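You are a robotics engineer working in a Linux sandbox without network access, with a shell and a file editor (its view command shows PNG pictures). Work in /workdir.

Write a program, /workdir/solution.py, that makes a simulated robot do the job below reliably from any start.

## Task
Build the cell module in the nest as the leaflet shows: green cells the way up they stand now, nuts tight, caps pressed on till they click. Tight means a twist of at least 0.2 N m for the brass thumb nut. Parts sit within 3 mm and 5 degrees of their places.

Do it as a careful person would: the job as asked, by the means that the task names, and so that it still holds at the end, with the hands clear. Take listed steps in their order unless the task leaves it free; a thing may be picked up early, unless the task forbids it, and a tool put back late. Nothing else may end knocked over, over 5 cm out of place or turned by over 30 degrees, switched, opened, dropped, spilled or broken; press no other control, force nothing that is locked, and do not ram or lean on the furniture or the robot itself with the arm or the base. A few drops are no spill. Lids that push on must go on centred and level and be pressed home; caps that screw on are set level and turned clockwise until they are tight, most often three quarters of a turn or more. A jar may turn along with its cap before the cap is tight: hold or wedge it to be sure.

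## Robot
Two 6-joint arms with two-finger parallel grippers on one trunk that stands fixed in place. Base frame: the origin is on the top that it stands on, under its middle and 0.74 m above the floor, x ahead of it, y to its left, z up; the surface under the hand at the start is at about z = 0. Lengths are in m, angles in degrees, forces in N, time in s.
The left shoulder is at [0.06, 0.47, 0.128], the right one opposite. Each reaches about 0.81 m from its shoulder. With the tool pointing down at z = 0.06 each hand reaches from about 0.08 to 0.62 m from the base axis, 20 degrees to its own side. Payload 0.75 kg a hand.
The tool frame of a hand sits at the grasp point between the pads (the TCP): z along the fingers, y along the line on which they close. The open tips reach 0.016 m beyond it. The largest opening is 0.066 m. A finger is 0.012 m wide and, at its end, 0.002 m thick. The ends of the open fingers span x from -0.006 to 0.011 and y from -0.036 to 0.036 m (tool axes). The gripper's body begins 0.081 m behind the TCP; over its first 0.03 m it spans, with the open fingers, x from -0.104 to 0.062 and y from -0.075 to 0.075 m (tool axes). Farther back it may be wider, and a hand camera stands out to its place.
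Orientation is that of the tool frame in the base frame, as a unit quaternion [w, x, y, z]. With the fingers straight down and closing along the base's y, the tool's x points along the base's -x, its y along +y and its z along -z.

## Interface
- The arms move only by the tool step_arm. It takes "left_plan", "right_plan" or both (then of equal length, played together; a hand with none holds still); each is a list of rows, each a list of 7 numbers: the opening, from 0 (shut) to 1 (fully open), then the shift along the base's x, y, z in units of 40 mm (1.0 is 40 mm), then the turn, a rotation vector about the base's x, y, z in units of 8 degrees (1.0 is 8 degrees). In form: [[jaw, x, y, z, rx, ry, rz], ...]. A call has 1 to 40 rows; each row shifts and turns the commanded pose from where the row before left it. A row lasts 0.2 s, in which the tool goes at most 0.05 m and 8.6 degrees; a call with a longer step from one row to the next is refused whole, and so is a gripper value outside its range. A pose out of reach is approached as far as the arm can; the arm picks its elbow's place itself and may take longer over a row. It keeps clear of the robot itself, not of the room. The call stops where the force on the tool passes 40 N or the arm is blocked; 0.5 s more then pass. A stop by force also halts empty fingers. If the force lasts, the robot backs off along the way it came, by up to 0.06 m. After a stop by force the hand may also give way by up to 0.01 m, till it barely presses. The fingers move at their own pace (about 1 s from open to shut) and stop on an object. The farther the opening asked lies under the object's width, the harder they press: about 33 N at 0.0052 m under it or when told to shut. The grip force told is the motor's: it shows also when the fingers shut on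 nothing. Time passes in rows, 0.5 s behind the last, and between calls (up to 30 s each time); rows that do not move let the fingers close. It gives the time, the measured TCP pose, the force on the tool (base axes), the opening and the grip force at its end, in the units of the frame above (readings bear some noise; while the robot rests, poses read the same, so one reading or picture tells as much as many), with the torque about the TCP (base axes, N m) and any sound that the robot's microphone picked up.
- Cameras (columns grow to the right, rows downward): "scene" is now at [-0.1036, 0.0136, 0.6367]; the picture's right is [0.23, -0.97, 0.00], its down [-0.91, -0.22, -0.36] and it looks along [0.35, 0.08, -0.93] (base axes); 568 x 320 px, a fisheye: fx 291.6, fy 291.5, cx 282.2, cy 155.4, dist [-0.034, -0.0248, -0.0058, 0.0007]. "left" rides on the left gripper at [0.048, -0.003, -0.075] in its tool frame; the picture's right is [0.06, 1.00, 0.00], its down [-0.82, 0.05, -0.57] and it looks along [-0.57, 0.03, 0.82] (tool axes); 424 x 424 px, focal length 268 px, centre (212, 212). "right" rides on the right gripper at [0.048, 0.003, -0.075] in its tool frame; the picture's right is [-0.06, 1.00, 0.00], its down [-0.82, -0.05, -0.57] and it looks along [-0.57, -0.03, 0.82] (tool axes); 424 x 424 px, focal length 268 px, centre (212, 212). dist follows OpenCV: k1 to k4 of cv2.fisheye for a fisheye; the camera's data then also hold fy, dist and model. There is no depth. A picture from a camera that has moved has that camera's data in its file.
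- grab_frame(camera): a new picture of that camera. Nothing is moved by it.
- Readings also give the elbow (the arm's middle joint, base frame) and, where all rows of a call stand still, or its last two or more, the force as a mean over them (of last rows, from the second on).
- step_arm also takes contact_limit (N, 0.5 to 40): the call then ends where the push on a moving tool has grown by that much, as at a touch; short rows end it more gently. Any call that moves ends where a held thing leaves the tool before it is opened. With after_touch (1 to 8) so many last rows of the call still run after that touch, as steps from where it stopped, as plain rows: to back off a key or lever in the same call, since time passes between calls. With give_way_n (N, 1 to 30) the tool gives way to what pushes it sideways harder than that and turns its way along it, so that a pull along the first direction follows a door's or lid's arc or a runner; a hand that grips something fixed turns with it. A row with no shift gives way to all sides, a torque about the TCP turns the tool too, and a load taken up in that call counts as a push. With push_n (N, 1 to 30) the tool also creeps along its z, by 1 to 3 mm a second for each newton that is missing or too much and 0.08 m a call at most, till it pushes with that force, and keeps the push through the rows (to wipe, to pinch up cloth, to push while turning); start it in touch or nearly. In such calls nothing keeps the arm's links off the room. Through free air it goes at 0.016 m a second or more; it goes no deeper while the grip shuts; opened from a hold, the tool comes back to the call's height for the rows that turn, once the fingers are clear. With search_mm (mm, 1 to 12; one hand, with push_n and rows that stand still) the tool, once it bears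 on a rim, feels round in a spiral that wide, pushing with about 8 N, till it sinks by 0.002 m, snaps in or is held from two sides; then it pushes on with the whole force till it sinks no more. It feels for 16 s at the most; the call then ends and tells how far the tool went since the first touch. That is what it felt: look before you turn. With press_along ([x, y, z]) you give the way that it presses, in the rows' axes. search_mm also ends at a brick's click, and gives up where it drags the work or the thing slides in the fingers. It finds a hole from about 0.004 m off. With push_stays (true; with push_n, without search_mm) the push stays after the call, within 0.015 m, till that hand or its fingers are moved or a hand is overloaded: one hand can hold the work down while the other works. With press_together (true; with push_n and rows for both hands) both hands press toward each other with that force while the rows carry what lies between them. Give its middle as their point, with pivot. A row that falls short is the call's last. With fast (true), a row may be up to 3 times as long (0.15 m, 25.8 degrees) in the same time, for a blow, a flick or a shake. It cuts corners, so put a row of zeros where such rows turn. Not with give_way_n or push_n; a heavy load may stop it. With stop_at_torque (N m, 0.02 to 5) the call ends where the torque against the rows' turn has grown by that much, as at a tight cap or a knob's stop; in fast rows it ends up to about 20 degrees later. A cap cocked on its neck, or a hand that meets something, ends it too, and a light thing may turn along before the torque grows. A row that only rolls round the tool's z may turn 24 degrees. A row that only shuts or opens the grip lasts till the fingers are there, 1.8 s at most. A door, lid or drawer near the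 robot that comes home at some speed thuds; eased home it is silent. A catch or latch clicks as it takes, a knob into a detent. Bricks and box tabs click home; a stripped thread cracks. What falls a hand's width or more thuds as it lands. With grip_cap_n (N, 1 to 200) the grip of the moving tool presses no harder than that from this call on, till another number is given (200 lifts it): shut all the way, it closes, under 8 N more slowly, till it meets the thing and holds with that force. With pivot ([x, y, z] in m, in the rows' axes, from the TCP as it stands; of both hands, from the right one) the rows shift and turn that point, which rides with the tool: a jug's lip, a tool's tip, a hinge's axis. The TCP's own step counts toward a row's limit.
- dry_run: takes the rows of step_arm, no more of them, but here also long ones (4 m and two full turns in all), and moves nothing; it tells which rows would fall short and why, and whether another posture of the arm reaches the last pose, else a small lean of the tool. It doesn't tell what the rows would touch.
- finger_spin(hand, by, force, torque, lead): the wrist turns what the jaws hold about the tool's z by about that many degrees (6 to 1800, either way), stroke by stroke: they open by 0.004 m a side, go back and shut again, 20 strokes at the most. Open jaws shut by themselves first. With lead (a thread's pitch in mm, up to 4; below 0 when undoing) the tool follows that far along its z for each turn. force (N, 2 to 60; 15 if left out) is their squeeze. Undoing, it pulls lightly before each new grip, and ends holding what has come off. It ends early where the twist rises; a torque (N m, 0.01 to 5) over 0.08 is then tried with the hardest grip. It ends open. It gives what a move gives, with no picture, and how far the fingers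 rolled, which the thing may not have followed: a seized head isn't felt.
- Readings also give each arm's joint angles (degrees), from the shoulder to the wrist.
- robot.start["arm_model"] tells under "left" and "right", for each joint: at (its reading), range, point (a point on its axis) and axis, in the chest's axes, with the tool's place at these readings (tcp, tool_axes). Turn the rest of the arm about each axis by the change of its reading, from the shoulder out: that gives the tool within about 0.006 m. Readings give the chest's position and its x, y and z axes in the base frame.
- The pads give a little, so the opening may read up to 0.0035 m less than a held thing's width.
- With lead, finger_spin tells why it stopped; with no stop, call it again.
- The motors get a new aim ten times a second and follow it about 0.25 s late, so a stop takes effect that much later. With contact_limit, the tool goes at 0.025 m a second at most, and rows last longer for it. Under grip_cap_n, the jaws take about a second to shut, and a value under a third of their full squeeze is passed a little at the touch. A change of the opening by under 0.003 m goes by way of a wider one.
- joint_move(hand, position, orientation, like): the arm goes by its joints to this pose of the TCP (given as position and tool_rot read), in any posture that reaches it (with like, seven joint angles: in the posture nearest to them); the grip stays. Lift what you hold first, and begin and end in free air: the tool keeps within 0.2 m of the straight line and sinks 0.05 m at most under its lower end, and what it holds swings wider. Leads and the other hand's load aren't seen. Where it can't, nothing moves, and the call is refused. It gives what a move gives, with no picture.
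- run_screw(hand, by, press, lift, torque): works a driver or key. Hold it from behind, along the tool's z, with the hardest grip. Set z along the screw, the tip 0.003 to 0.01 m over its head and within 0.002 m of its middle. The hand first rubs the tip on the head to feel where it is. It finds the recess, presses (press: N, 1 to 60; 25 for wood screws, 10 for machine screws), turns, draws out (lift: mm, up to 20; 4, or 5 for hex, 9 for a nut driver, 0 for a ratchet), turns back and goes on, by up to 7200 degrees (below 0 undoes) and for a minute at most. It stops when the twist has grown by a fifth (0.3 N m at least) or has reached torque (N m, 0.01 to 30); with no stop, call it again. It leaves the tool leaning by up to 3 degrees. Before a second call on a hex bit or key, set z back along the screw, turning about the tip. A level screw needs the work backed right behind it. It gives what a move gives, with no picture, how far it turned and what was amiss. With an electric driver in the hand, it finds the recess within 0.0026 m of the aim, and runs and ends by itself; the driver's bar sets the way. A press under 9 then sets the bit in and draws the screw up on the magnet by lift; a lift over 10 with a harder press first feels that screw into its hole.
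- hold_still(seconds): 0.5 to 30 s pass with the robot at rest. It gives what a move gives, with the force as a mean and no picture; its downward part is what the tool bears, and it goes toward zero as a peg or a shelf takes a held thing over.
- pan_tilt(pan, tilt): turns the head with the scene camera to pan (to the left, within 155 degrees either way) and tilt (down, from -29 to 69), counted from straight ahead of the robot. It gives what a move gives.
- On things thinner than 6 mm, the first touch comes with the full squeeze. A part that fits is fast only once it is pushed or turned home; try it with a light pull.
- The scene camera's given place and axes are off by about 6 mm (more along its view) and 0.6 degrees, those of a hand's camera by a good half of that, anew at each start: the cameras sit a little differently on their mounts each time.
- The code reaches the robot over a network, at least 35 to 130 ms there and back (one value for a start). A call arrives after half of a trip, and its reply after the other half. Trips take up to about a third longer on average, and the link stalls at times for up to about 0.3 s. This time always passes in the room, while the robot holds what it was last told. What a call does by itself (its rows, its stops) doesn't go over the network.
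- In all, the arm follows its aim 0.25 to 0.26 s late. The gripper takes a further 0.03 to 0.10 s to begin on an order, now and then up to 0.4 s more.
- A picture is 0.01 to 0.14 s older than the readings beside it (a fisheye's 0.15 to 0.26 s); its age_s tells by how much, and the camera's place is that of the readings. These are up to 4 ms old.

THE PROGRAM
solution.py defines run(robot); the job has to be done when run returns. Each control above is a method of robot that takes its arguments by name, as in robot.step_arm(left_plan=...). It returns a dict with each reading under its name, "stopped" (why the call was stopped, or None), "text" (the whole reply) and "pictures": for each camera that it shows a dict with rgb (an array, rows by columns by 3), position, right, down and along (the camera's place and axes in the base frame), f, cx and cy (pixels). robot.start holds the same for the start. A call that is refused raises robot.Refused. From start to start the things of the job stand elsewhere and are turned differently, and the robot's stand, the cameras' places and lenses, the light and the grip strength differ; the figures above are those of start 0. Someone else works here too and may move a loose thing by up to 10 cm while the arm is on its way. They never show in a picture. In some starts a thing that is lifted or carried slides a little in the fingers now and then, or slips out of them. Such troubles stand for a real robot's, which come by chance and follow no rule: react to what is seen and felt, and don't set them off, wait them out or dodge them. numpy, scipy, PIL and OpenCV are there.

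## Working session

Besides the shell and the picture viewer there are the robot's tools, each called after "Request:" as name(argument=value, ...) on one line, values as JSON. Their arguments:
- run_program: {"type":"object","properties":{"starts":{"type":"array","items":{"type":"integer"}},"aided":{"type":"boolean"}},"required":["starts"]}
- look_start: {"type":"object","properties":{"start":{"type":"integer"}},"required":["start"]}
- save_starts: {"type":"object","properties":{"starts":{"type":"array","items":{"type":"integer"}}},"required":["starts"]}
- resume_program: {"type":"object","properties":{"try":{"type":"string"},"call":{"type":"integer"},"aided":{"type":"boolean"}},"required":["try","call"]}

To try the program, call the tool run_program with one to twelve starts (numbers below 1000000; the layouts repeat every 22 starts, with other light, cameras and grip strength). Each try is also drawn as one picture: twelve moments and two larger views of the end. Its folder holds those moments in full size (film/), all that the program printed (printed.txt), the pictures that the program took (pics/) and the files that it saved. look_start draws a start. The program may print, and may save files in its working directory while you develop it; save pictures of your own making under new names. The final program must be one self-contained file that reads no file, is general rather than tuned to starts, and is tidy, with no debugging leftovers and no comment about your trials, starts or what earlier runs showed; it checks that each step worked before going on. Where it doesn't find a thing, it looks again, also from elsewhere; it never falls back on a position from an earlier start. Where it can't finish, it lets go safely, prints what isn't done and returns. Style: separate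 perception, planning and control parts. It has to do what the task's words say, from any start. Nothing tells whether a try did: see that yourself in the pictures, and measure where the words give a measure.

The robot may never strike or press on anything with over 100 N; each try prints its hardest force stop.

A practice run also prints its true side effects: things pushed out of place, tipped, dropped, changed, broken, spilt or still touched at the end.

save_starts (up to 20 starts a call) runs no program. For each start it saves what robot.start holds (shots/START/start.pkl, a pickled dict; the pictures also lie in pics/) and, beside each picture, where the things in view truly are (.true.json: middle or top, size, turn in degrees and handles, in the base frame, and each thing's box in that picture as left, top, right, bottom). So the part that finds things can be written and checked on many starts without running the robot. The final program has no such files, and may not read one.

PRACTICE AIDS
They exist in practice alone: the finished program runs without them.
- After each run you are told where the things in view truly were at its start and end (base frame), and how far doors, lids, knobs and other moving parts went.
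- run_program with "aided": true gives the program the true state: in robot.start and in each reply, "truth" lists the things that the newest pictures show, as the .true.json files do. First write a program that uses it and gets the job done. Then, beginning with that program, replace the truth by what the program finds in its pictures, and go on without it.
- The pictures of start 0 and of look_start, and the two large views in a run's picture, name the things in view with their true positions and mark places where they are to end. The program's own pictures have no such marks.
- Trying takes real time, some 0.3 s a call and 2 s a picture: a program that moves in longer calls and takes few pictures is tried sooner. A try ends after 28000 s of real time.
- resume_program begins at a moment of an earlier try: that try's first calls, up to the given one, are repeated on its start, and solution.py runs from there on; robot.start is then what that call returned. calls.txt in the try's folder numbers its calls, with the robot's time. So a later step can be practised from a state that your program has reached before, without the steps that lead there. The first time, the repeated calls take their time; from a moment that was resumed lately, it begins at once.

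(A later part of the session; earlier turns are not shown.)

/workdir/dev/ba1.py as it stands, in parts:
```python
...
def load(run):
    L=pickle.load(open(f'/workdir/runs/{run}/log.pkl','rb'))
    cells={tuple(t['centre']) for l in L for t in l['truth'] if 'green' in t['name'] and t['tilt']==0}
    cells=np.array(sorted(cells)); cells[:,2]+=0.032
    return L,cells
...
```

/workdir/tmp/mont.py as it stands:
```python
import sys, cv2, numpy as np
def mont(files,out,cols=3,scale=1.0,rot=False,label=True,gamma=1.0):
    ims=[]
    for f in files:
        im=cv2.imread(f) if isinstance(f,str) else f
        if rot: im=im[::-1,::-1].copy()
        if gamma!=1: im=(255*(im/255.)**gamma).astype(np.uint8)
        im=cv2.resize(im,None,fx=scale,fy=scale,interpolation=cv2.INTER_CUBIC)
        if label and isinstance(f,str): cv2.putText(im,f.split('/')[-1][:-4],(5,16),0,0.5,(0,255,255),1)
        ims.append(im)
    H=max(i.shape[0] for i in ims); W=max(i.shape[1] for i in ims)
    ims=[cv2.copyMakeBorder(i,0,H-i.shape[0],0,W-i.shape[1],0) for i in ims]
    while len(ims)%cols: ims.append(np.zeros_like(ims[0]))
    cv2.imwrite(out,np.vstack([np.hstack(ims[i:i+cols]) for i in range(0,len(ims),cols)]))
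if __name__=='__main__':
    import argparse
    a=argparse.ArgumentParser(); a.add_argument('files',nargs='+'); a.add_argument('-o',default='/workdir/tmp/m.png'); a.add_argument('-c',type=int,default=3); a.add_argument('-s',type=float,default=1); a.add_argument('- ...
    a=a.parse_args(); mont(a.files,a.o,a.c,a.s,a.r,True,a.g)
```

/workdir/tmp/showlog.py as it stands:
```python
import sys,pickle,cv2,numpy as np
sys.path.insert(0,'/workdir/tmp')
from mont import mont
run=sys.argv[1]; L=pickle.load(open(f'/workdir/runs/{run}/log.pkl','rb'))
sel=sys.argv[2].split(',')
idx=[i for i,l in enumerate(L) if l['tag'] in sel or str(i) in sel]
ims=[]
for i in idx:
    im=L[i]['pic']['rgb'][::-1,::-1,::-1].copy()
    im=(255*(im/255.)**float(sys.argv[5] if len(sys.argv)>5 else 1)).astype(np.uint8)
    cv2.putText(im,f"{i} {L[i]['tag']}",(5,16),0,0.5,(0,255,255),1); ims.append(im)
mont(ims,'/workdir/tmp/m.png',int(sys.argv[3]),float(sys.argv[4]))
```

```bash
cd /workdir; cat dev/ba2.py dev/ba1.py dev/an2.py dev/an5.py dev/e4.py
```

```text
import sys; sys.path.insert(0,'/workdir/dev')
from edges0 import *
import json
DIM=dict(bL=250,bW=90,bH=6,nL=250,nW=104,nH=12,fL=212,fW=80,fH=22,cr=9.2,cri=6.5,cH=65,kH=30,kL=190,kW=58,pL=190,pW=58,pH=10,
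         hp=22,hy=12,phr=9.5,sx=82,psr=3.3,cL=195,cW=63,hx=5.5)
def m_cell(d,C):
    return np.vstack([sides(np.zeros(2),d['cr'],0.004,0.058,C,'green',12),circle((0,0,d['cH']),d['cri'],'dark',16)])
def m_blue(d,C): return box(d['bL'],d['bW'],0,d['bH'],C,'blue',nz=0)
def m_nest(d,C):
    far=lambda n,h:C@n<h
    return np.vstack([rectangle(d['fL'],d['fW'],d['fH'],'bright',vis=far),rectangle(d['cL'],d['cW'],d['fH'],'bright',-1,vis=lambda n,h:C@n>h+.02),rectangle(d['nL'],d['nW'],d['nH'],'any',vis=far)])
def holes(d): return [((i-2.5)*d['hp']+s*d['hx'],s*d['hy']) for s in (1,-1) for i in range(6)]
def m_carrier(d,C): return box(d['kL'],d['kW'],0,d['kH'],C,'dark',nz=4)
def m_plate(d,C):
    return np.vstack([box(d['pL'],d['pW'],0,d['pH'],C,'dark',nz=0,bottom=False)]+[circle((s*d['sx'],0,d['pH']),d['psr'],'dark',10) for s in (-1,1)]+[circle((*c,d['pH']),d['phr'],'any',12) for c in holes(d)])
def dims(v): return {k:x*1e-3 for k,x in zip(DIM,v)}
def blob_pose(L,X,kind):
    res=0.002; acc=0
    for l in L:
        im=rectify(l,X[l['cam']],(0.33,0.0),-90,0.006 if kind=='blue' else 0.024,(0.4,0.3),res).astype(float)
        acc=acc+((im[...,0]>1.7*im[...,2])&(im[...,0]>50) if kind=='blue' else np.clip((im[...,2]-im[...,0]).clip(-15,15)*2+(im[...,1]-130).clip(-30,60),-40,80)*(np.ptp(im,axis=2)<30)*(im[...,1]>70))
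    best=(-1e9,)
    for yaw in np.arange(-8,8.1,1):
        U,V=np.meshgrid(np.arange(-.13,.1301,res),np.arange(.07,-.0701,-res)); c,s=np.cos(yaw*D),np.sin(yaw*D); u=np.abs(c*U+s*V); v=np.abs(-s*U+c*V)
        T=((u<.12)&(v<.045)) if kind=='blue' else ((u<.108)&(v<.042)&~((u<.097)&(v<.031)))
        r=cv2.matchTemplate(acc.astype(np.float32),T.astype(np.float32),cv2.TM_CCOEFF_NORMED); _,m,_,loc=cv2.minMaxLoc(r)
        if m>best[0]: best=(m,330+150-(loc[1]+35)*2,200-(loc[0]+65)*2,yaw-90)
    return np.array(best[1:])
class Prob:
    def __init__(s,run):
        s.run=run; s.L,cells,s.X=calib(run); s.chs=[channels(l['pic']['rgb']) for l in s.L]
        T={t['name']:t for l in s.L for t in l['truth']}
        s.B=[dict(m=m_cell,k='pt',x=c[:2]*1e3,sig=0.3) for c in cells if c[2]<0.066]
        s.B+=[dict(m=m_blue,k='flat',x=blob_pose(s.L,s.X,'blue'),sig=30),dict(m=m_nest,k='flat',x=blob_pose(s.L,s.X,'nest'),sig=30)]
        for n,m in (('black cell carrier',m_carrier),('black top plate',m_plate)): s.B.append(dict(m=m,k='flat',x=np.array([*np.array(T[n]['centre'][:2])*1e3,T[n]['yaw']]),sig=0.3))
        for b in s.B: b['x0']=b['x'].copy()
        print([b['x'] for b in s.B[-4:-2]])
        s.V=np.zeros((len(s.L),6)); s.I={h:np.zeros(4) for h in SG}
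    def cam(s,i,X=None,V=None):
        l=s.L[i]; R,p=model_cam(l,s.X[l['cam']] if X is None else X); V=s.V[i] if V is None else V
        return Rot.from_rotvec(V[3:]*D).as_matrix()@R,p+V[:3]*1e-3
def projI(R,p,P,fs,I):
    X=(P-p)@R; x=X[:,:2]/X[:,2:]; x=x*(1+I[2]*0.01*(x**2).sum(1,keepdims=True)); return x*267.6*(1+fs/100)*[1,1+I[3]/100]+211.5+I[:2]
def measure(pr,dv,rad):
    d=dims(dv); obs=[]
    for i,l in enumerate(pr.L):
        h=l['cam']; R,p=pr.cam(i); fs=pr.X[h][12]; I=pr.I[h]
        for j,b in enumerate(pr.B):
            Rb,pb=rigid(b['x'],b['k']); C=Rb.T@(p-pb)
            if np.linalg.norm(C)>0.5: continue
            e=b['m'](d,C); P=e[:,:3]@Rb.T+pb; z=(P-p)@R[:,2]
            if z.max()<0.03: continue
            uv=projI(R,p,P,fs,I); ok=(e[:,10]>0)&(z>0.03)&(np.abs(uv-211.5).max(1)<205)
            ok[ok]&=finger_mask()[h][uv[ok,1].astype(int),uv[ok,0].astype(int)]==0
            for jj,o in enumerate(pr.B):
                if o['m'] is m_cell and jj!=j:
                    c=o['x']*1e-3; dd=P-p; t=np.clip(((c-p[:2])*dd[:,:2]).sum(1)/(dd[:,:2]**2).sum(1),0,1); Q=p+t[:,None]*dd
                    ok&=~((np.hypot(*(Q[:,:2]-c).T)<0.013)&(Q[:,2]<0.085))
            if ok.sum()<6: continue
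            idx=np.nonzero(ok)[0]; m=np.cross(e[idx,3:6]@Rb.T,P[idx]-p); m*=np.sign((m*(e[idx,6:9]@Rb.T)).sum(1))[:,None]
            n=(m@R)[:,:2]; n/=np.linalg.norm(n,axis=1,keepdims=True)
            off,st=search(pr.chs[i],uv[idx],n,e[idx,9],rad); g=st>(3)
            if g.sum()<6: continue
            obs.append((i,j,idx[g],n[g],(uv[idx]+off[:,None]*n)[g],e[idx[g],9].astype(int),st[g]))
    return obs
def solve(prs,dv,bias,rad,vsig,free_dims=True,its=1):
    nd=len(dv); off=nd+len(CN); lay=[]
    for pr in prs:
        o={}
        for h in SG: o[h]=off; off+=17
        for j,b in enumerate(pr.B): o['b',j]=off; off+=len(b['x'])
        for i in range(len(pr.L)): o['v',i]=off; off+=6
        lay.append(o)
    H=np.zeros((off,off)); G=np.zeros(off); allr=[]
    def prior(k,val,sig):
        k=np.arange(k,k+len(val)); H[k,k]+=1/np.asarray(sig,float)**2; G[k]+=val/np.asarray(sig,float)**2
    prior(0,dv-np.array(list(DIM.values())),np.array([1e-3 if k in ('cH','kL','pL','pH','bH') or not free_dims else 3 for k in DIM])); prior(nd,bias,np.full(len(CN),0.3 if free_dims else 1e-3))
    d=dims(dv); dd=[dims(dv+np.eye(nd)[k]*0.01) for k in range(nd)]
    for pr,o in zip(prs,lay):
        for h in SG: prior(o[h],np.r_[pr.X[h],pr.I[h]],[3]*6+[3]*3+[.5]*3+[1]+[1,1,1,.3])
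        for j,b in enumerate(pr.B): prior(o['b',j],b['x']-b['x0'],np.full(len(b['x']),b['sig']))
        for i in range(len(pr.L)): prior(o['v',i],pr.V[i],[vsig[0]]*3+[vsig[1]]*3)
        pr.obs=measure(pr,dv,rad); JX={}; pr.res=[]
        for i,j,idx,n,tg,ch,st in pr.obs:
            h=pr.L[i]['cam']; R,p=pr.cam(i); fs=pr.X[h][12]; I=pr.I[h]; b=pr.B[j]; Rb,pb=rigid(b['x'],b['k']); C=Rb.T@(p-pb)
            if i not in JX:
                J=np.zeros((6,12))
                for k in range(12):
                    R2,p2=pr.cam(i,pr.X[h]+np.eye(13)[k]*0.01); J[:3,k]=(p2-p)*1e5; J[3:,k]=Rot.from_matrix(R2@R.T).as_rotvec()/D*100
                JX[i]=J
            Pl=b['m'](d,C)[idx,:3]; P=Pl@Rb.T+pb; f=lambda P,fs=fs,I=I:((projI(R,p,P,fs,I)-tg)*n).sum(1)
            r0=f(P); r=r0+bias[ch]; g=np.stack([(f(P+np.eye(3)[k]*1e-5)-r0)*100 for k in range(3)],1)
            Jv=np.c_[-g,-np.cross((P-p)*1e3,g)*D]
            Jb=g[:,:2] if b['k']=='pt' else np.c_[g[:,:2],np.cross((P-pb)*1e3,g)[:,2]*D]
            key=b['m'].__name__
            if key not in USE: USE[key]=[k for k in range(nd) if np.abs(b['m'](dd[k],C)[:,:3]-b['m'](d,C)[:,:3]).max()>0]
            Jd=np.stack([(((b['m'](dd[k],C)[idx,:3]-Pl)@Rb.T)*g).sum(1)*1e5 for k in USE[key]],1)
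            Ji=np.c_[(f(P,fs+.01)-r0)*100,np.stack([(f(P,fs,I+np.eye(4)[k]*.01)-r0)*100 for k in range(4)],1)]
            J=np.c_[Jd,np.eye(len(CN))[ch],Jv@JX[i],Ji,Jb,Jv]
            cols=np.r_[USE[key],nd+np.arange(len(CN)),o[h]+np.arange(17),o['b',j]+np.arange(Jb.shape[1]),o['v',i]+np.arange(6)].astype(int)
            w=1/(1+(r/(rad/5))**2)**2/0.5**2*np.minimum(1,st/10)
            H[np.ix_(cols,cols)]+=J.T@(J*w[:,None]); G[cols]+=J.T@(w*r); allr.append(r); pr.res.append((key,ch,r))
    x=-np.linalg.solve(H,G); dv+=x[:nd]; bias+=x[nd:nd+len(CN)]
    for pr,o in zip(prs,lay):
        for h in SG: pr.X[h]=pr.X[h]+x[o[h]:o[h]+13]; pr.I[h]+=x[o[h]+13:o[h]+17]
        for j,b in enumerate(pr.B): b['x']=b['x']+x[o['b',j]:o['b',j]+len(b['x'])]
        for i in range(len(pr.L)): pr.V[i]+=x[o['v',i]:o['v',i]+6]
    allr=np.concatenate(allr); print(rad,len(allr),np.median(np.abs(allr)).round(3))
USE={}
def overlay(pr,i,S=3):
    im=cv2.resize(pr.L[i]['pic']['rgb'][...,::-1],None,fx=S,fy=S,interpolation=cv2.INTER_CUBIC); d=dims(dv); R,p=pr.cam(i); h=pr.L[i]['cam']
    for ii,j,idx,n,tg,ch,st in pr.obs:
        if ii!=i: continue
        b=pr.B[j]; Rb,pb=rigid(b['x'],b['k']); uv=projI(R,p,b['m'](d,Rb.T@(p-pb))[idx,:3]@Rb.T+pb,pr.X[h][12],pr.I[h])
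        for a,t in zip(uv,tg): cv2.circle(im,tuple(np.round((a+.5)*S-.5).astype(int).tolist()),1,(0,0,255) if np.linalg.norm(a-t)>0.7 else (255,0,255),-1)
    return im[::-1,::-1]
if __name__=='__main__':
    prs=[Prob(r) for r in ('004_start5','004_start6','005_start4','005_start9')]
    dv=np.array(list(DIM.values()),float); bias=np.zeros(len(CN))
    for rad,vs in ((16,(.3,.1)),(14,(.3,.1)),(12,(.3,.1)),(10,(.3,.1)),(8,(.3,.1)),(8,(.3,.1)),(6,(.5,.2)),(5,(1,.3)),(4,(1,.3)),(3,(1,.3)),(3,(1,.3)),(2.5,(1,.3)),(2.5,(1,.3))): solve(prs,dv,bias,rad,vs,rad<7)
    print({k:round(float(v),2) for k,v in zip(DIM,dv)},dict(zip(CN,bias.round(2))))
    for pr in prs:
        for h in SG:
            idx=[i for i,l in enumerate(pr.L) if l['cam']==h]
            print(pr.run,h,pr.X[h].round(2),pr.I[h].round(2),pr.V[idx].std(0).round(2))
        pr.chs=None
    pickle.dump((prs,dv,bias),open('/workdir/tmp/ba2.pkl','wb'))
    cv2.imwrite('/workdir/tmp/m.png',np.hstack([overlay(prs[1],11,2),overlay(prs[2],18,2)]))
import sys; sys.path.insert(0,'/workdir/dev')
from base import *
import cv2
from scipy.optimize import least_squares
from scipy import ndimage as ni
def camRp(pic):
    R=np.array([pic['right'],pic['down'],pic['along']]).T
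    u,_,v=np.linalg.svd(R); return u@v,np.array(pic['position'])
def proj(R,p,P,f=267.6,c=(211.5,211.5)):
    X=(P-p)@R; return X[...,:2]/X[...,2:]*f+c
def cell_tops(rgb):
    im=cv2.GaussianBlur(rgb.astype(np.float32),(0,0),0.6)
    g=im[...,1]-(im[...,0]+im[...,2])/2
    g=g-np.median(g)
    m=g>12
    filled=ni.binary_fill_holes(m)
    lab,n=ni.label(filled&~m)
    out=[]
    for i,sl in enumerate(ni.find_objects(lab)):
        ys,xs=np.nonzero(lab[sl]==i+1)
        if len(ys)<12: continue
        C=np.cov(xs,ys); ar=4*np.pi*np.sqrt(max(np.linalg.det(C),1e-9))
        if abs(len(ys)/ar-1)>0.1: continue
        out.append([xs.mean()+sl[1].start,ys.mean()+sl[0].start,len(ys)])
    return np.array(out).reshape(-1,3)
def load(run):
    L=pickle.load(open(f'/workdir/runs/{run}/log.pkl','rb'))
    cells={tuple(t['centre']) for l in L for t in l['truth'] if 'green' in t['name'] and t['tilt']==0}
    cells=np.array(sorted(cells)); cells[:,2]+=0.032
    return L,cells
def init(L,cells):
    obs=[];poses=[]
    for i,l in enumerate(L):
        R,p=camRp(l['pic']); d=cell_tops(l['pic']['rgb'])
        X=(cells-p)@R; uv=proj(R,p,cells); ok=(X[:,2]>0.05)&(np.abs(uv-212).max(1)<260)
        best=(0,None)
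        for a in np.nonzero(ok)[0]:
            for b in range(len(d)):
                if np.linalg.norm(uv[a]-d[b,:2])>50: continue
                r1=X[a]/np.linalg.norm(X[a]); r2=np.array([*(d[b,:2]-211.5)/267.6,1]); r2/=np.linalg.norm(r2)
                for roll in np.arange(-6,7,2)*D:
                    Rc=R@(Rot.from_rotvec(roll*r2)*Rot.from_rotvec(np.cross(r1,r2))).as_matrix().T
                    u2=proj(Rc,p,cells); dd=np.linalg.norm(u2[:,None]-d[None,:,:2],axis=2); dd[~ok]=99
                    sc=np.exp(-dd.min(0)**2/2/8**2).sum()-0.01*abs(roll/D)-0.005*np.linalg.norm(uv[a]-d[b,:2])
                    if sc>best[0]: best=(sc,Rc,dd)
        if best[1] is None: poses.append((R,p)); continue
        poses.append((best[1],p))
        for b in range(len(d)):
            a=best[2][:,b].argmin()
            if best[2][a,b]<16: obs.append((i,a,*d[b,:2]))
    return poses,np.array(obs)
if __name__=='__main__':
  for run in ('004_start5','004_start6','004_start14'):
    L,cells=load(run)
    poses,obs=init(L,cells)
    print(run,len(obs),np.bincount(obs[:,0].astype(int),minlength=len(L)))
    pickle.dump((poses,obs),open(f'/workdir/tmp/init_{run}.pkl','wb'))
    for h in ('right','left'):
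        idx=[i for i,l in enumerate(L) if l['cam']==h]
        o=obs[np.isin(obs[:,0],idx)]
        Q={i:ik_any(h,L[i]) if False else np.radians(np.array(L[i]['st'][h+'_joint angles'])[[0,1,3,4,5,6]]) for i in idx}
        def cams(x):
            out={}
            for i in idx:
                Rr,pr=camRp(L[i]['pic']); p0,Rt0=fk(h,Q[i]); p1,Rt1=fk(h,Q[i]+x[:6]*D)
                Rc=Rt0.T@Rr; pc=Rt0.T@(pr-p0)
                out[i]=(Rt1@Rot.from_rotvec(x[9:12]*D).as_matrix()@Rc,p1+Rt1@(pc+x[6:9]*1e-3))
            return out
        def res(x):
            c=cams(x)
            r=[proj(*c[int(i)],cells[int(a)],f=267.6*(1+x[12]/100))-(u,v) for i,a,u,v in o]
            return np.r_[np.ravel(r),x[:6]/3,x[6:9]/3,x[9:12]/0.5,x[12]/2]
        s=least_squares(res,np.zeros(13),loss='soft_l1')
        print(h,s.x.round(2),'med res',np.median(np.abs(s.fun[:-13])))
        for i in idx[:8]:
            oo=o[o[:,0]==i]
            if len(oo)<4: continue
            Rr,pr=camRp(L[i]['pic'])
            f=lambda x:np.r_[(proj(Rot.from_rotvec(x[:3]*D).as_matrix()@Rr,pr+x[3:]*1e-3,cells[oo[:,1].astype(int)])-oo[:,2:]).ravel(),x[3:]/20]
            t=least_squares(f,np.zeros(6),loss='soft_l1')
            print('  ',i,len(oo),t.x.round(1),np.abs(t.fun[:-3]).mean().round(2),(Q[i]/D).round(0))
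import sys; sys.path.insert(0,'/workdir/dev')
from rect import *
out=pickle.load(open('/workdir/tmp/views.pkl','rb'))
def frames(h,q,dl=np.zeros(4)):
    s=SG[h]; A0=rz(s*q[0]);A=A0@ry(q[1]); B=A@ry(q[2]); C=B@rz(s*q[3]); Dm=C@ry(q[4]); R=Dm@rz(s*q[5])
    S=shoulder(h); El=S+A@[0.0595+dl[3],0,0.3+dl[0]]; W=El+B@[0,0,0.3+dl[1]]; T=W+R@[0,0,0.2]
    ax=np.array([[0,0,s],A[:,1],A[:,1],s*B[:,2],C[:,1],s*R[:,2]]); pt=np.array([S,S,El,W,W,W])
    return ax,pt,T,R
def grav(h,q):
    ax,pt,T,R=frames(h,q); S,El,W=pt[0],pt[2],pt[3]
    ms=[(0.8,S+(El-S)*.7,1),(0.7,(El+W)/2,2),(0.85,W+R@[-0.005,0,0.075],5)]
    return np.array([sum(m*np.cross(c-pt[j],[0,0,-9.81])@ax[j] for m,c,k in ms if k>=j) for j in range(6)])
def jac(h,q):
    ax,pt,T,R=frames(h,q); return np.c_[np.cross(ax,T-pt),ax].T
def prep(v):
    h=v['cam']; q=Qof(v); v['q']=q; v['g']=grav(h,q)
    v['tau']=jac(h,q).T@np.r_[v['st'][h+'_wrist_force'],v['st'][h+'_torque']]
    Rr,pr=camRp(v['pic']); p0,Rt0=fk(h,q); v['Rc']=Rt0.T@Rr; v['pc']=Rt0.T@(pr-p0)
T={'off':[3]*6,'cam':[3,3,3,.5,.5,.5],'sag':[1]*6,'base':[3,3,3,.5,.5],'len':[2,2,2,2],'scale':[1]*6,'tau':[.5]*6,'sgn':[.5]*6,'gsgn':[.5]*6,'ecc':[.5]*12}
def fit(views,terms,show=False):
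    sig=np.concatenate([T[t] for t in terms]); cut=np.cumsum([0]+[len(T[t]) for t in terms])
    def res(x,raw=False):
        P={t:np.zeros(len(T[t])) for t in T}; P.update({t:x[cut[i]:cut[i+1]] for i,t in enumerate(terms)}); rs=[]
        for v in views:
            h=v['cam']; q=v['q']
            dq=P['off']+P['sag']*v['g']+P['scale']*q+P['tau']*v['tau']+P['sgn']*np.tanh(v['tau']/[.5,.5,.5,.05,.05,.03])+P['gsgn']*np.tanh(v['g']/.05)+P['ecc'][:6]*np.sin(q)+P['ecc'][6:]*np.cos(q)
            ax,pt,p,R=frames(h,q+dq*D,P['len']*1e-3); Rb=Rot.from_rotvec([*P['base'][3:]*D,0]).as_matrix()
            p=Rb@(p-shoulder(h))+shoulder(h)+P['base'][:3]*1e-3; R=Rb@R
            Rc=R@Rot.from_rotvec(P['cam'][3:]*D).as_matrix()@v['Rc']; pc=p+R@(v['pc']+P['cam'][:3]*1e-3)
            e=np.r_[(pc-v['p'])*1e3,Rot.from_matrix(Rc@v['R'].T).as_rotvec()/D]
            rs.append(v['W']@e if not raw else e)
        return np.array(rs) if raw else np.r_[np.ravel(rs),x/sig]
    s=least_squares(res,np.zeros(len(sig)),loss='soft_l1')
    if show: print({t:s.x[cut[i]:cut[i+1]].round(2) for i,t in enumerate(terms)})
    return 2*s.cost
sets=[o for o in out if o[0].startswith('004')]
for r,h,vs in sets:
    for v in vs:
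        prep(v); C=np.linalg.inv(v['H']+1e-3*np.eye(6))+np.diag([.15]*3+[.03]*3)**2; v['W']=np.linalg.cholesky(np.linalg.inv(C)).T
if __name__=='__main__':
  print('base',[round(fit(vs,['off','cam'])) for r,h,vs in sets])
  for t in ['sag','base','len','scale','tau','sgn','gsgn','ecc']:
    print(t,[round(fit(vs,['off','cam',t])) for r,h,vs in sets])
import sys; sys.path.insert(0,'/workdir/dev')
from base import *
np.set_printoptions(precision=2,suppress=True,linewidth=200,sign=' ',floatmode='fixed')
def jac(h,q):
    p,R=fk(h,q); J=np.zeros((6,6))
    for k in range(6):
        p2,R2=fk(h,q+np.eye(6)[k]*1e-6); J[:3,k]=(p2-p)*1e6; J[3:,k]=Rot.from_matrix(R2@R.T).as_rotvec()*1e6
    return J
def qread(h,st):
    q=np.radians(np.array(st[h+'_joint angles'])[[0,1,3,4,5,6]]); p,R=fk(h,q); J=jac(h,q)
    e=np.r_[np.array(st[h+'_position'])-p,Rot.from_matrix(Rq(st[h+'_tool_rot'])@R.T).as_rotvec()]
    W=np.r_[[1/1e-4]*3,[1/6e-4]*3]; A=np.vstack([J*W[:,None],np.eye(6)/5e-4])
    return q+np.linalg.lstsq(A,np.r_[e*W,np.zeros(6)],rcond=None)[0],J
if __name__=='__main__':
  rec=pickle.load(open(f'/workdir/runs/{sys.argv[1]}/rec.pkl','rb'))
  for i,r in enumerate(rec):
    h=r['h']; q,J=qread(h,r['st']); qc=ik(h,*r['cmd']); tau=J.T@np.r_[r['st'][h+'_wrist_force'],r['st'][h+'_torque']]
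    if r['tag']=='go': q0=qc
    if i and (len(sys.argv)<3 or eval(sys.argv[2])): print(i,r['tag'][:5].ljust(5),f'{(qc-q0)[0]/D:5.2f}','q-cmd',(q-qc)/D,'tau',tau,'mm',(np.array(r['st'][h+'_position'])-r['cmd'][0])*1e3)

def run(robot):
    b=B(robot); rec=[]
    def jm(h,p,R):
        q=ik(h,p,R); qq=[q[0],q[1],0,*q[2:]]; qu=Rot.from_matrix(R).as_quat()
        b.st=b.r.joint_move(hand=h,position=[float(x) for x in p],orientation=[float(x) for x in (qu[3],*qu[:3])],like=[float(x/D) for x in qq])
    def note(tag,h):
        rec.append(dict(tag=tag,h=h,cmd=b.cmd[h],st={k:v for k,v in b.st.items() if k not in('pictures','truth')}))
    def path(h,poses,tag,**kw):
        rows=[]
        for p,R in poses:
            p0,R0_=b.cmd[h]; d=np.array(p)-p0; w=Rot.from_matrix(R@R0_.T).as_rotvec(degrees=True)
            n=int(max(np.linalg.norm(d)/0.04,np.linalg.norm(w)/8))+1
            rows+=[[1,*(d/n/0.04),*(w/n/8)]]*n; b.cmd[h]=(np.array(p),R)
        b.rows(h,rows,**kw); note(tag,h)
    path('left',[([0.25,0.42,0.28],ori(0))],'park')
    h='right'
    for p,R in (([0.28,-0.03,0.16],ori(60,10)),([0.25,-0.25,0.16],ori(0,0))):
        path(h,[(p,R)],'go'); path(h,[(p,R)]*3,'still')
        q0=ik(h,p,R)
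        for a in np.r_[np.arange(0.2,1.7,0.2),np.arange(1.4,-1.7,-0.2),np.arange(-1.4,1.1,0.2),0]:
            path(h,[fk(h,q0+a*D)],'tri')
        for k in range(4):
            s=np.sign(np.random.default_rng(k).normal(size=6))
            path(h,[fk(h,q0+s*3*D),fk(h,q0+s*3*D),(p,R)],'from'); path(h,[(p,R)]*3,'still')
            path(h,[fk(h,q0+a*D) for a in (1,1,-.8,-.8,.6,.6,-.45,-.45,.3,.3,-.2,-.2,0)],'dither'); path(h,[(p,R)]*3,'still')
    jm(h,[0.28,-0.03,0.16],ori(60,10)); b.cmd[h]=(np.array([0.28,-0.03,0.16]),ori(60,10)); note('jm',h)
    for i in range(3): path(h,[b.cmd[h]]*2,'still')
    path(h,[([0.28,-0.03,0.19],ori(60,10))],'up');path(h,[b.cmd[h]]*2,'still')
    path(h,[([0.28,-0.03,0.16],ori(60,10))],'down');path(h,[b.cmd[h]]*2,'still')
    path(h,[([0.44,-0.15,0.10],ori(0,0))],'go')
    path(h,[([0.44,-0.15,0.04],ori(0,0))],'go');path(h,[b.cmd[h]]*2,'still')
    path(h,[([0.44,-0.15,0.0],ori(0,0))],'touch',contact_limit=5); print(b.st['text'][:300])
    for i in range(3): path(h,[b.cmd[h]]*2,'still')
    path(h,[(b.cmd[h][0]+[0,0,0.03],ori(0,0))],'up');path(h,[b.cmd[h]]*2,'still')
    pickle.dump(rec,open('rec.pkl','wb'))
```

```bash
cd /workdir; python tmp/mont.py $(for i in 0 1 2 3 4 5 6 7; do echo shots/$i/pics/000_scene.png; done) -c 2 -s 1.5 2>&1 | tail -1; ls shots/0 shots/0/pics
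```

```text
shots/0:
pics
start.pkl

shots/0/pics:
000_left.json
000_left.png
000_left.true.json
000_right.json
000_right.png
000_right.true.json
000_scene.json
000_scene.png
000_scene.true.json
```

```bash
cd /workdir; python - <<'E'
import pickle
for r in ('005_start4','005_start9'):
    L=pickle.load(open(f'runs/{r}/log.pkl','rb'))
    print([(i,l['cam'][0],l['tag']) for i,l in enumerate(L)])
E
```

```text
[(0, 's', 'scene'), (1, 'r', 'nest'), (2, 'r', 'nest'), (3, 'r', 'nest'), (4, 'r', 'nest'), (5, 'r', 'nest'), (6, 'r', 'carrier'), (7, 'r', 'carrier'), (8, 'r', 'carrier'), (9, 'r', 'carrier'), (10, 'r', 'carrier'), (11, 'r', 'carrier'), (12, 'r', 'carrier'), (13, 'r', 'carrier'), (14, 'r', 'carrier'), (15, 'r', 'plate'), (16, 'r', 'plate'), (17, 'r', 'plate'), (18, 'r', 'plate'), (19, 'r', 'plate'), (20, 'r', 'plate'), (21, 'r', 'plate'), (22, 'r', 'aluminium busbar'), (23, 'r', 'aluminium busbar'), (24, 'r', 'aluminium busbar'), (25, 'r', 'aluminium busbar'), (26, 'r', 'aluminium busbar'), (27, 'r', 'aluminium busbar'), (28, 'l', 'copper busbar'), (29, 'l', 'copper busbar'), (30, 'l', 'copper busbar'), (31, 'l', 'copper busbar'), (32, 'l', 'copper busbar'), (33, 'l', 'copper busbar'), (34, 'l', 'nest'), (35, 'l', 'nest'), (36, 'l', 'nest'), (37, 'l', 'nest'), (38, 'l', 'nest'), (39, 'l', 'lying'), (40, 'l', 'lying'), (41, 'l', 'lying'), (42, 'l', 'lying'), (43, 'l', 'lying'), (44, 'l', 'lying'), (45, 'l', 'lying'), (46, 'l', 'lying'), (47, 'l', 'lying'), (48, 'l', 'lying'), (49, 'l', 'lying'), (50, 'l', 'lying'), (51, 'r', 'jaw'), (52, 'r', 'jaw'), (53, 'r', 'jaw'), (54, 'r', 'jaw'), (55, 'r', 'jaw'), (56, 'r', 'jaw'), (57, 'r', 'jaw')]
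[(0, 's', 'scene'), (1, 'r', 'nest'), (2, 'r', 'nest'), (3, 'r', 'nest'), (4, 'r', 'nest'), (5, 'r', 'nest'), (6, 'r', 'carrier'), (7, 'r', 'carrier'), (8, 'r', 'carrier'), (9, 'r', 'carrier'), (10, 'r', 'carrier'), (11, 'r', 'carrier'), (12, 'r', 'carrier'), (13, 'r', 'carrier'), (14, 'r', 'carrier'), (15, 'r', 'plate'), (16, 'r', 'plate'), (17, 'r', 'plate'), (18, 'r', 'plate'), (19, 'r', 'plate'), (20, 'r', 'plate'), (21, 'r', 'plate'), (22, 'r', 'aluminium busbar'), (23, 'r', 'aluminium busbar'), (24, 'r', 'aluminium busbar'), (25, 'r', 'aluminium busbar'), (26, 'r', 'aluminium busbar'), (27, 'r', 'aluminium busbar'), (28, 'l', 'copper busbar'), (29, 'l', 'copper busbar'), (30, 'l', 'copper busbar'), (31, 'l', 'copper busbar'), (32, 'l', 'copper busbar'), (33, 'l', 'copper busbar'), (34, 'l', 'nest'), (35, 'l', 'nest'), (36, 'l', 'nest'), (37, 'l', 'nest'), (38, 'l', 'nest'), (39, 'r', 'jaw'), (40, 'r', 'jaw'), (41, 'r', 'jaw'), (42, 'r', 'jaw'), (43, 'r', 'jaw'), (44, 'r', 'jaw'), (45, 'r', 'jaw')]
```

View /workdir/tmp/m.png

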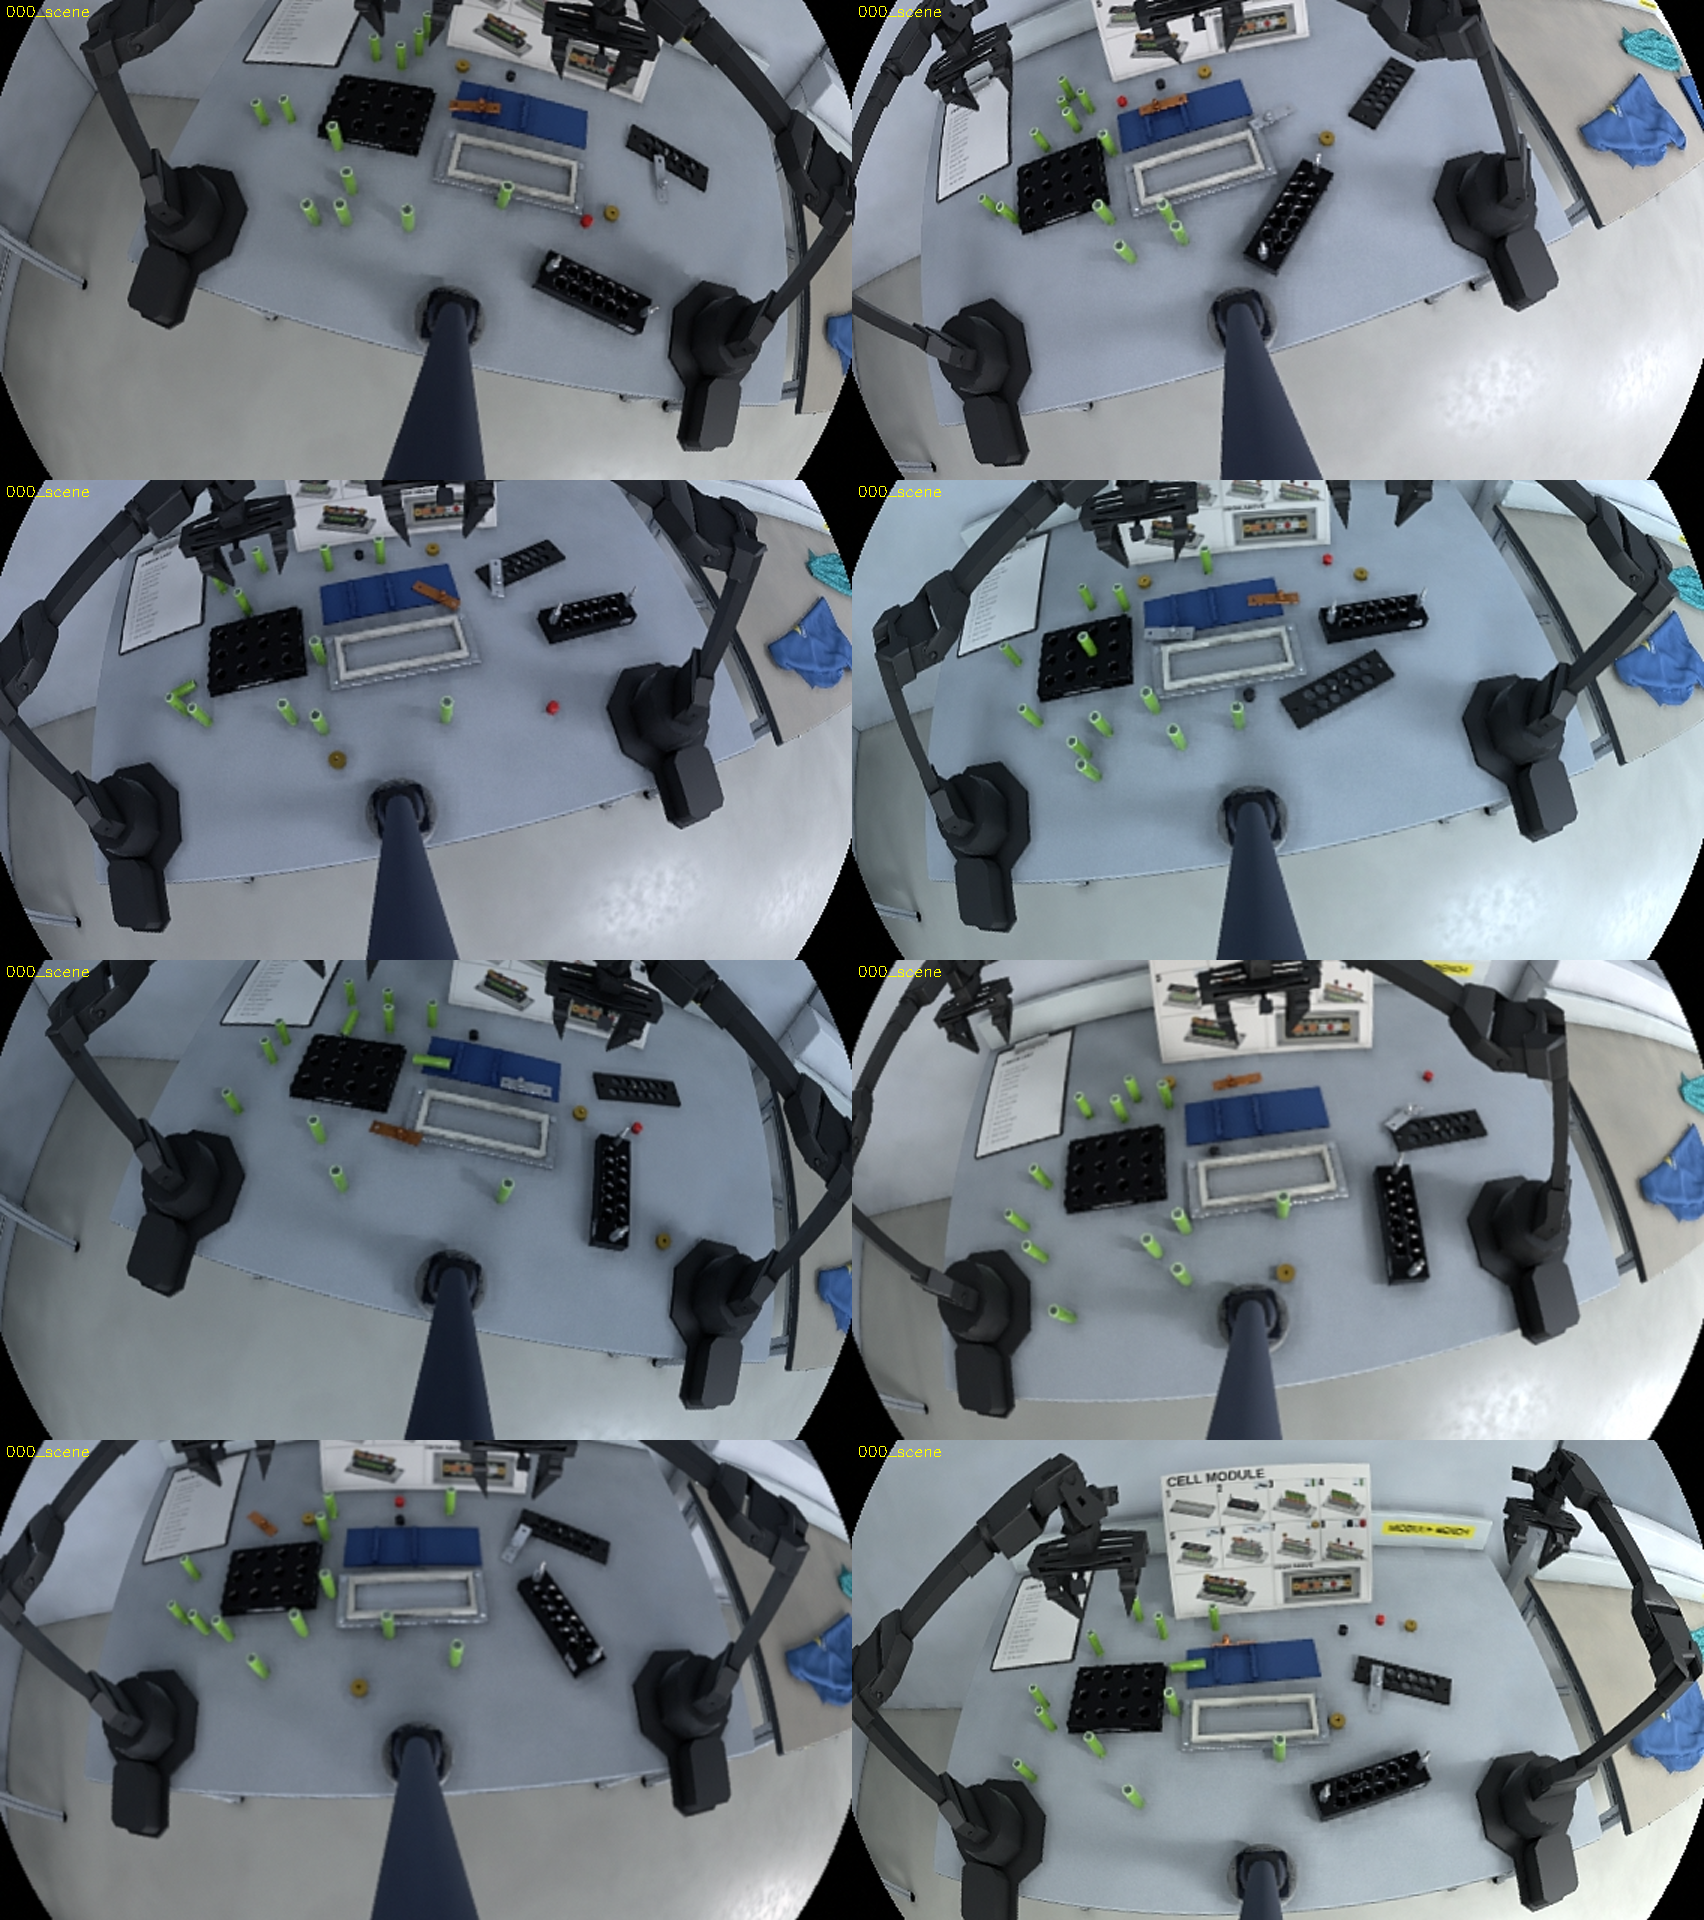

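```bash
cd /workdir; python tmp/showlog.py 005_start4 6,7,8,9,22,23,24,25,28,29,30,31 4 1.15 0.8
```

```text
(no output)
```

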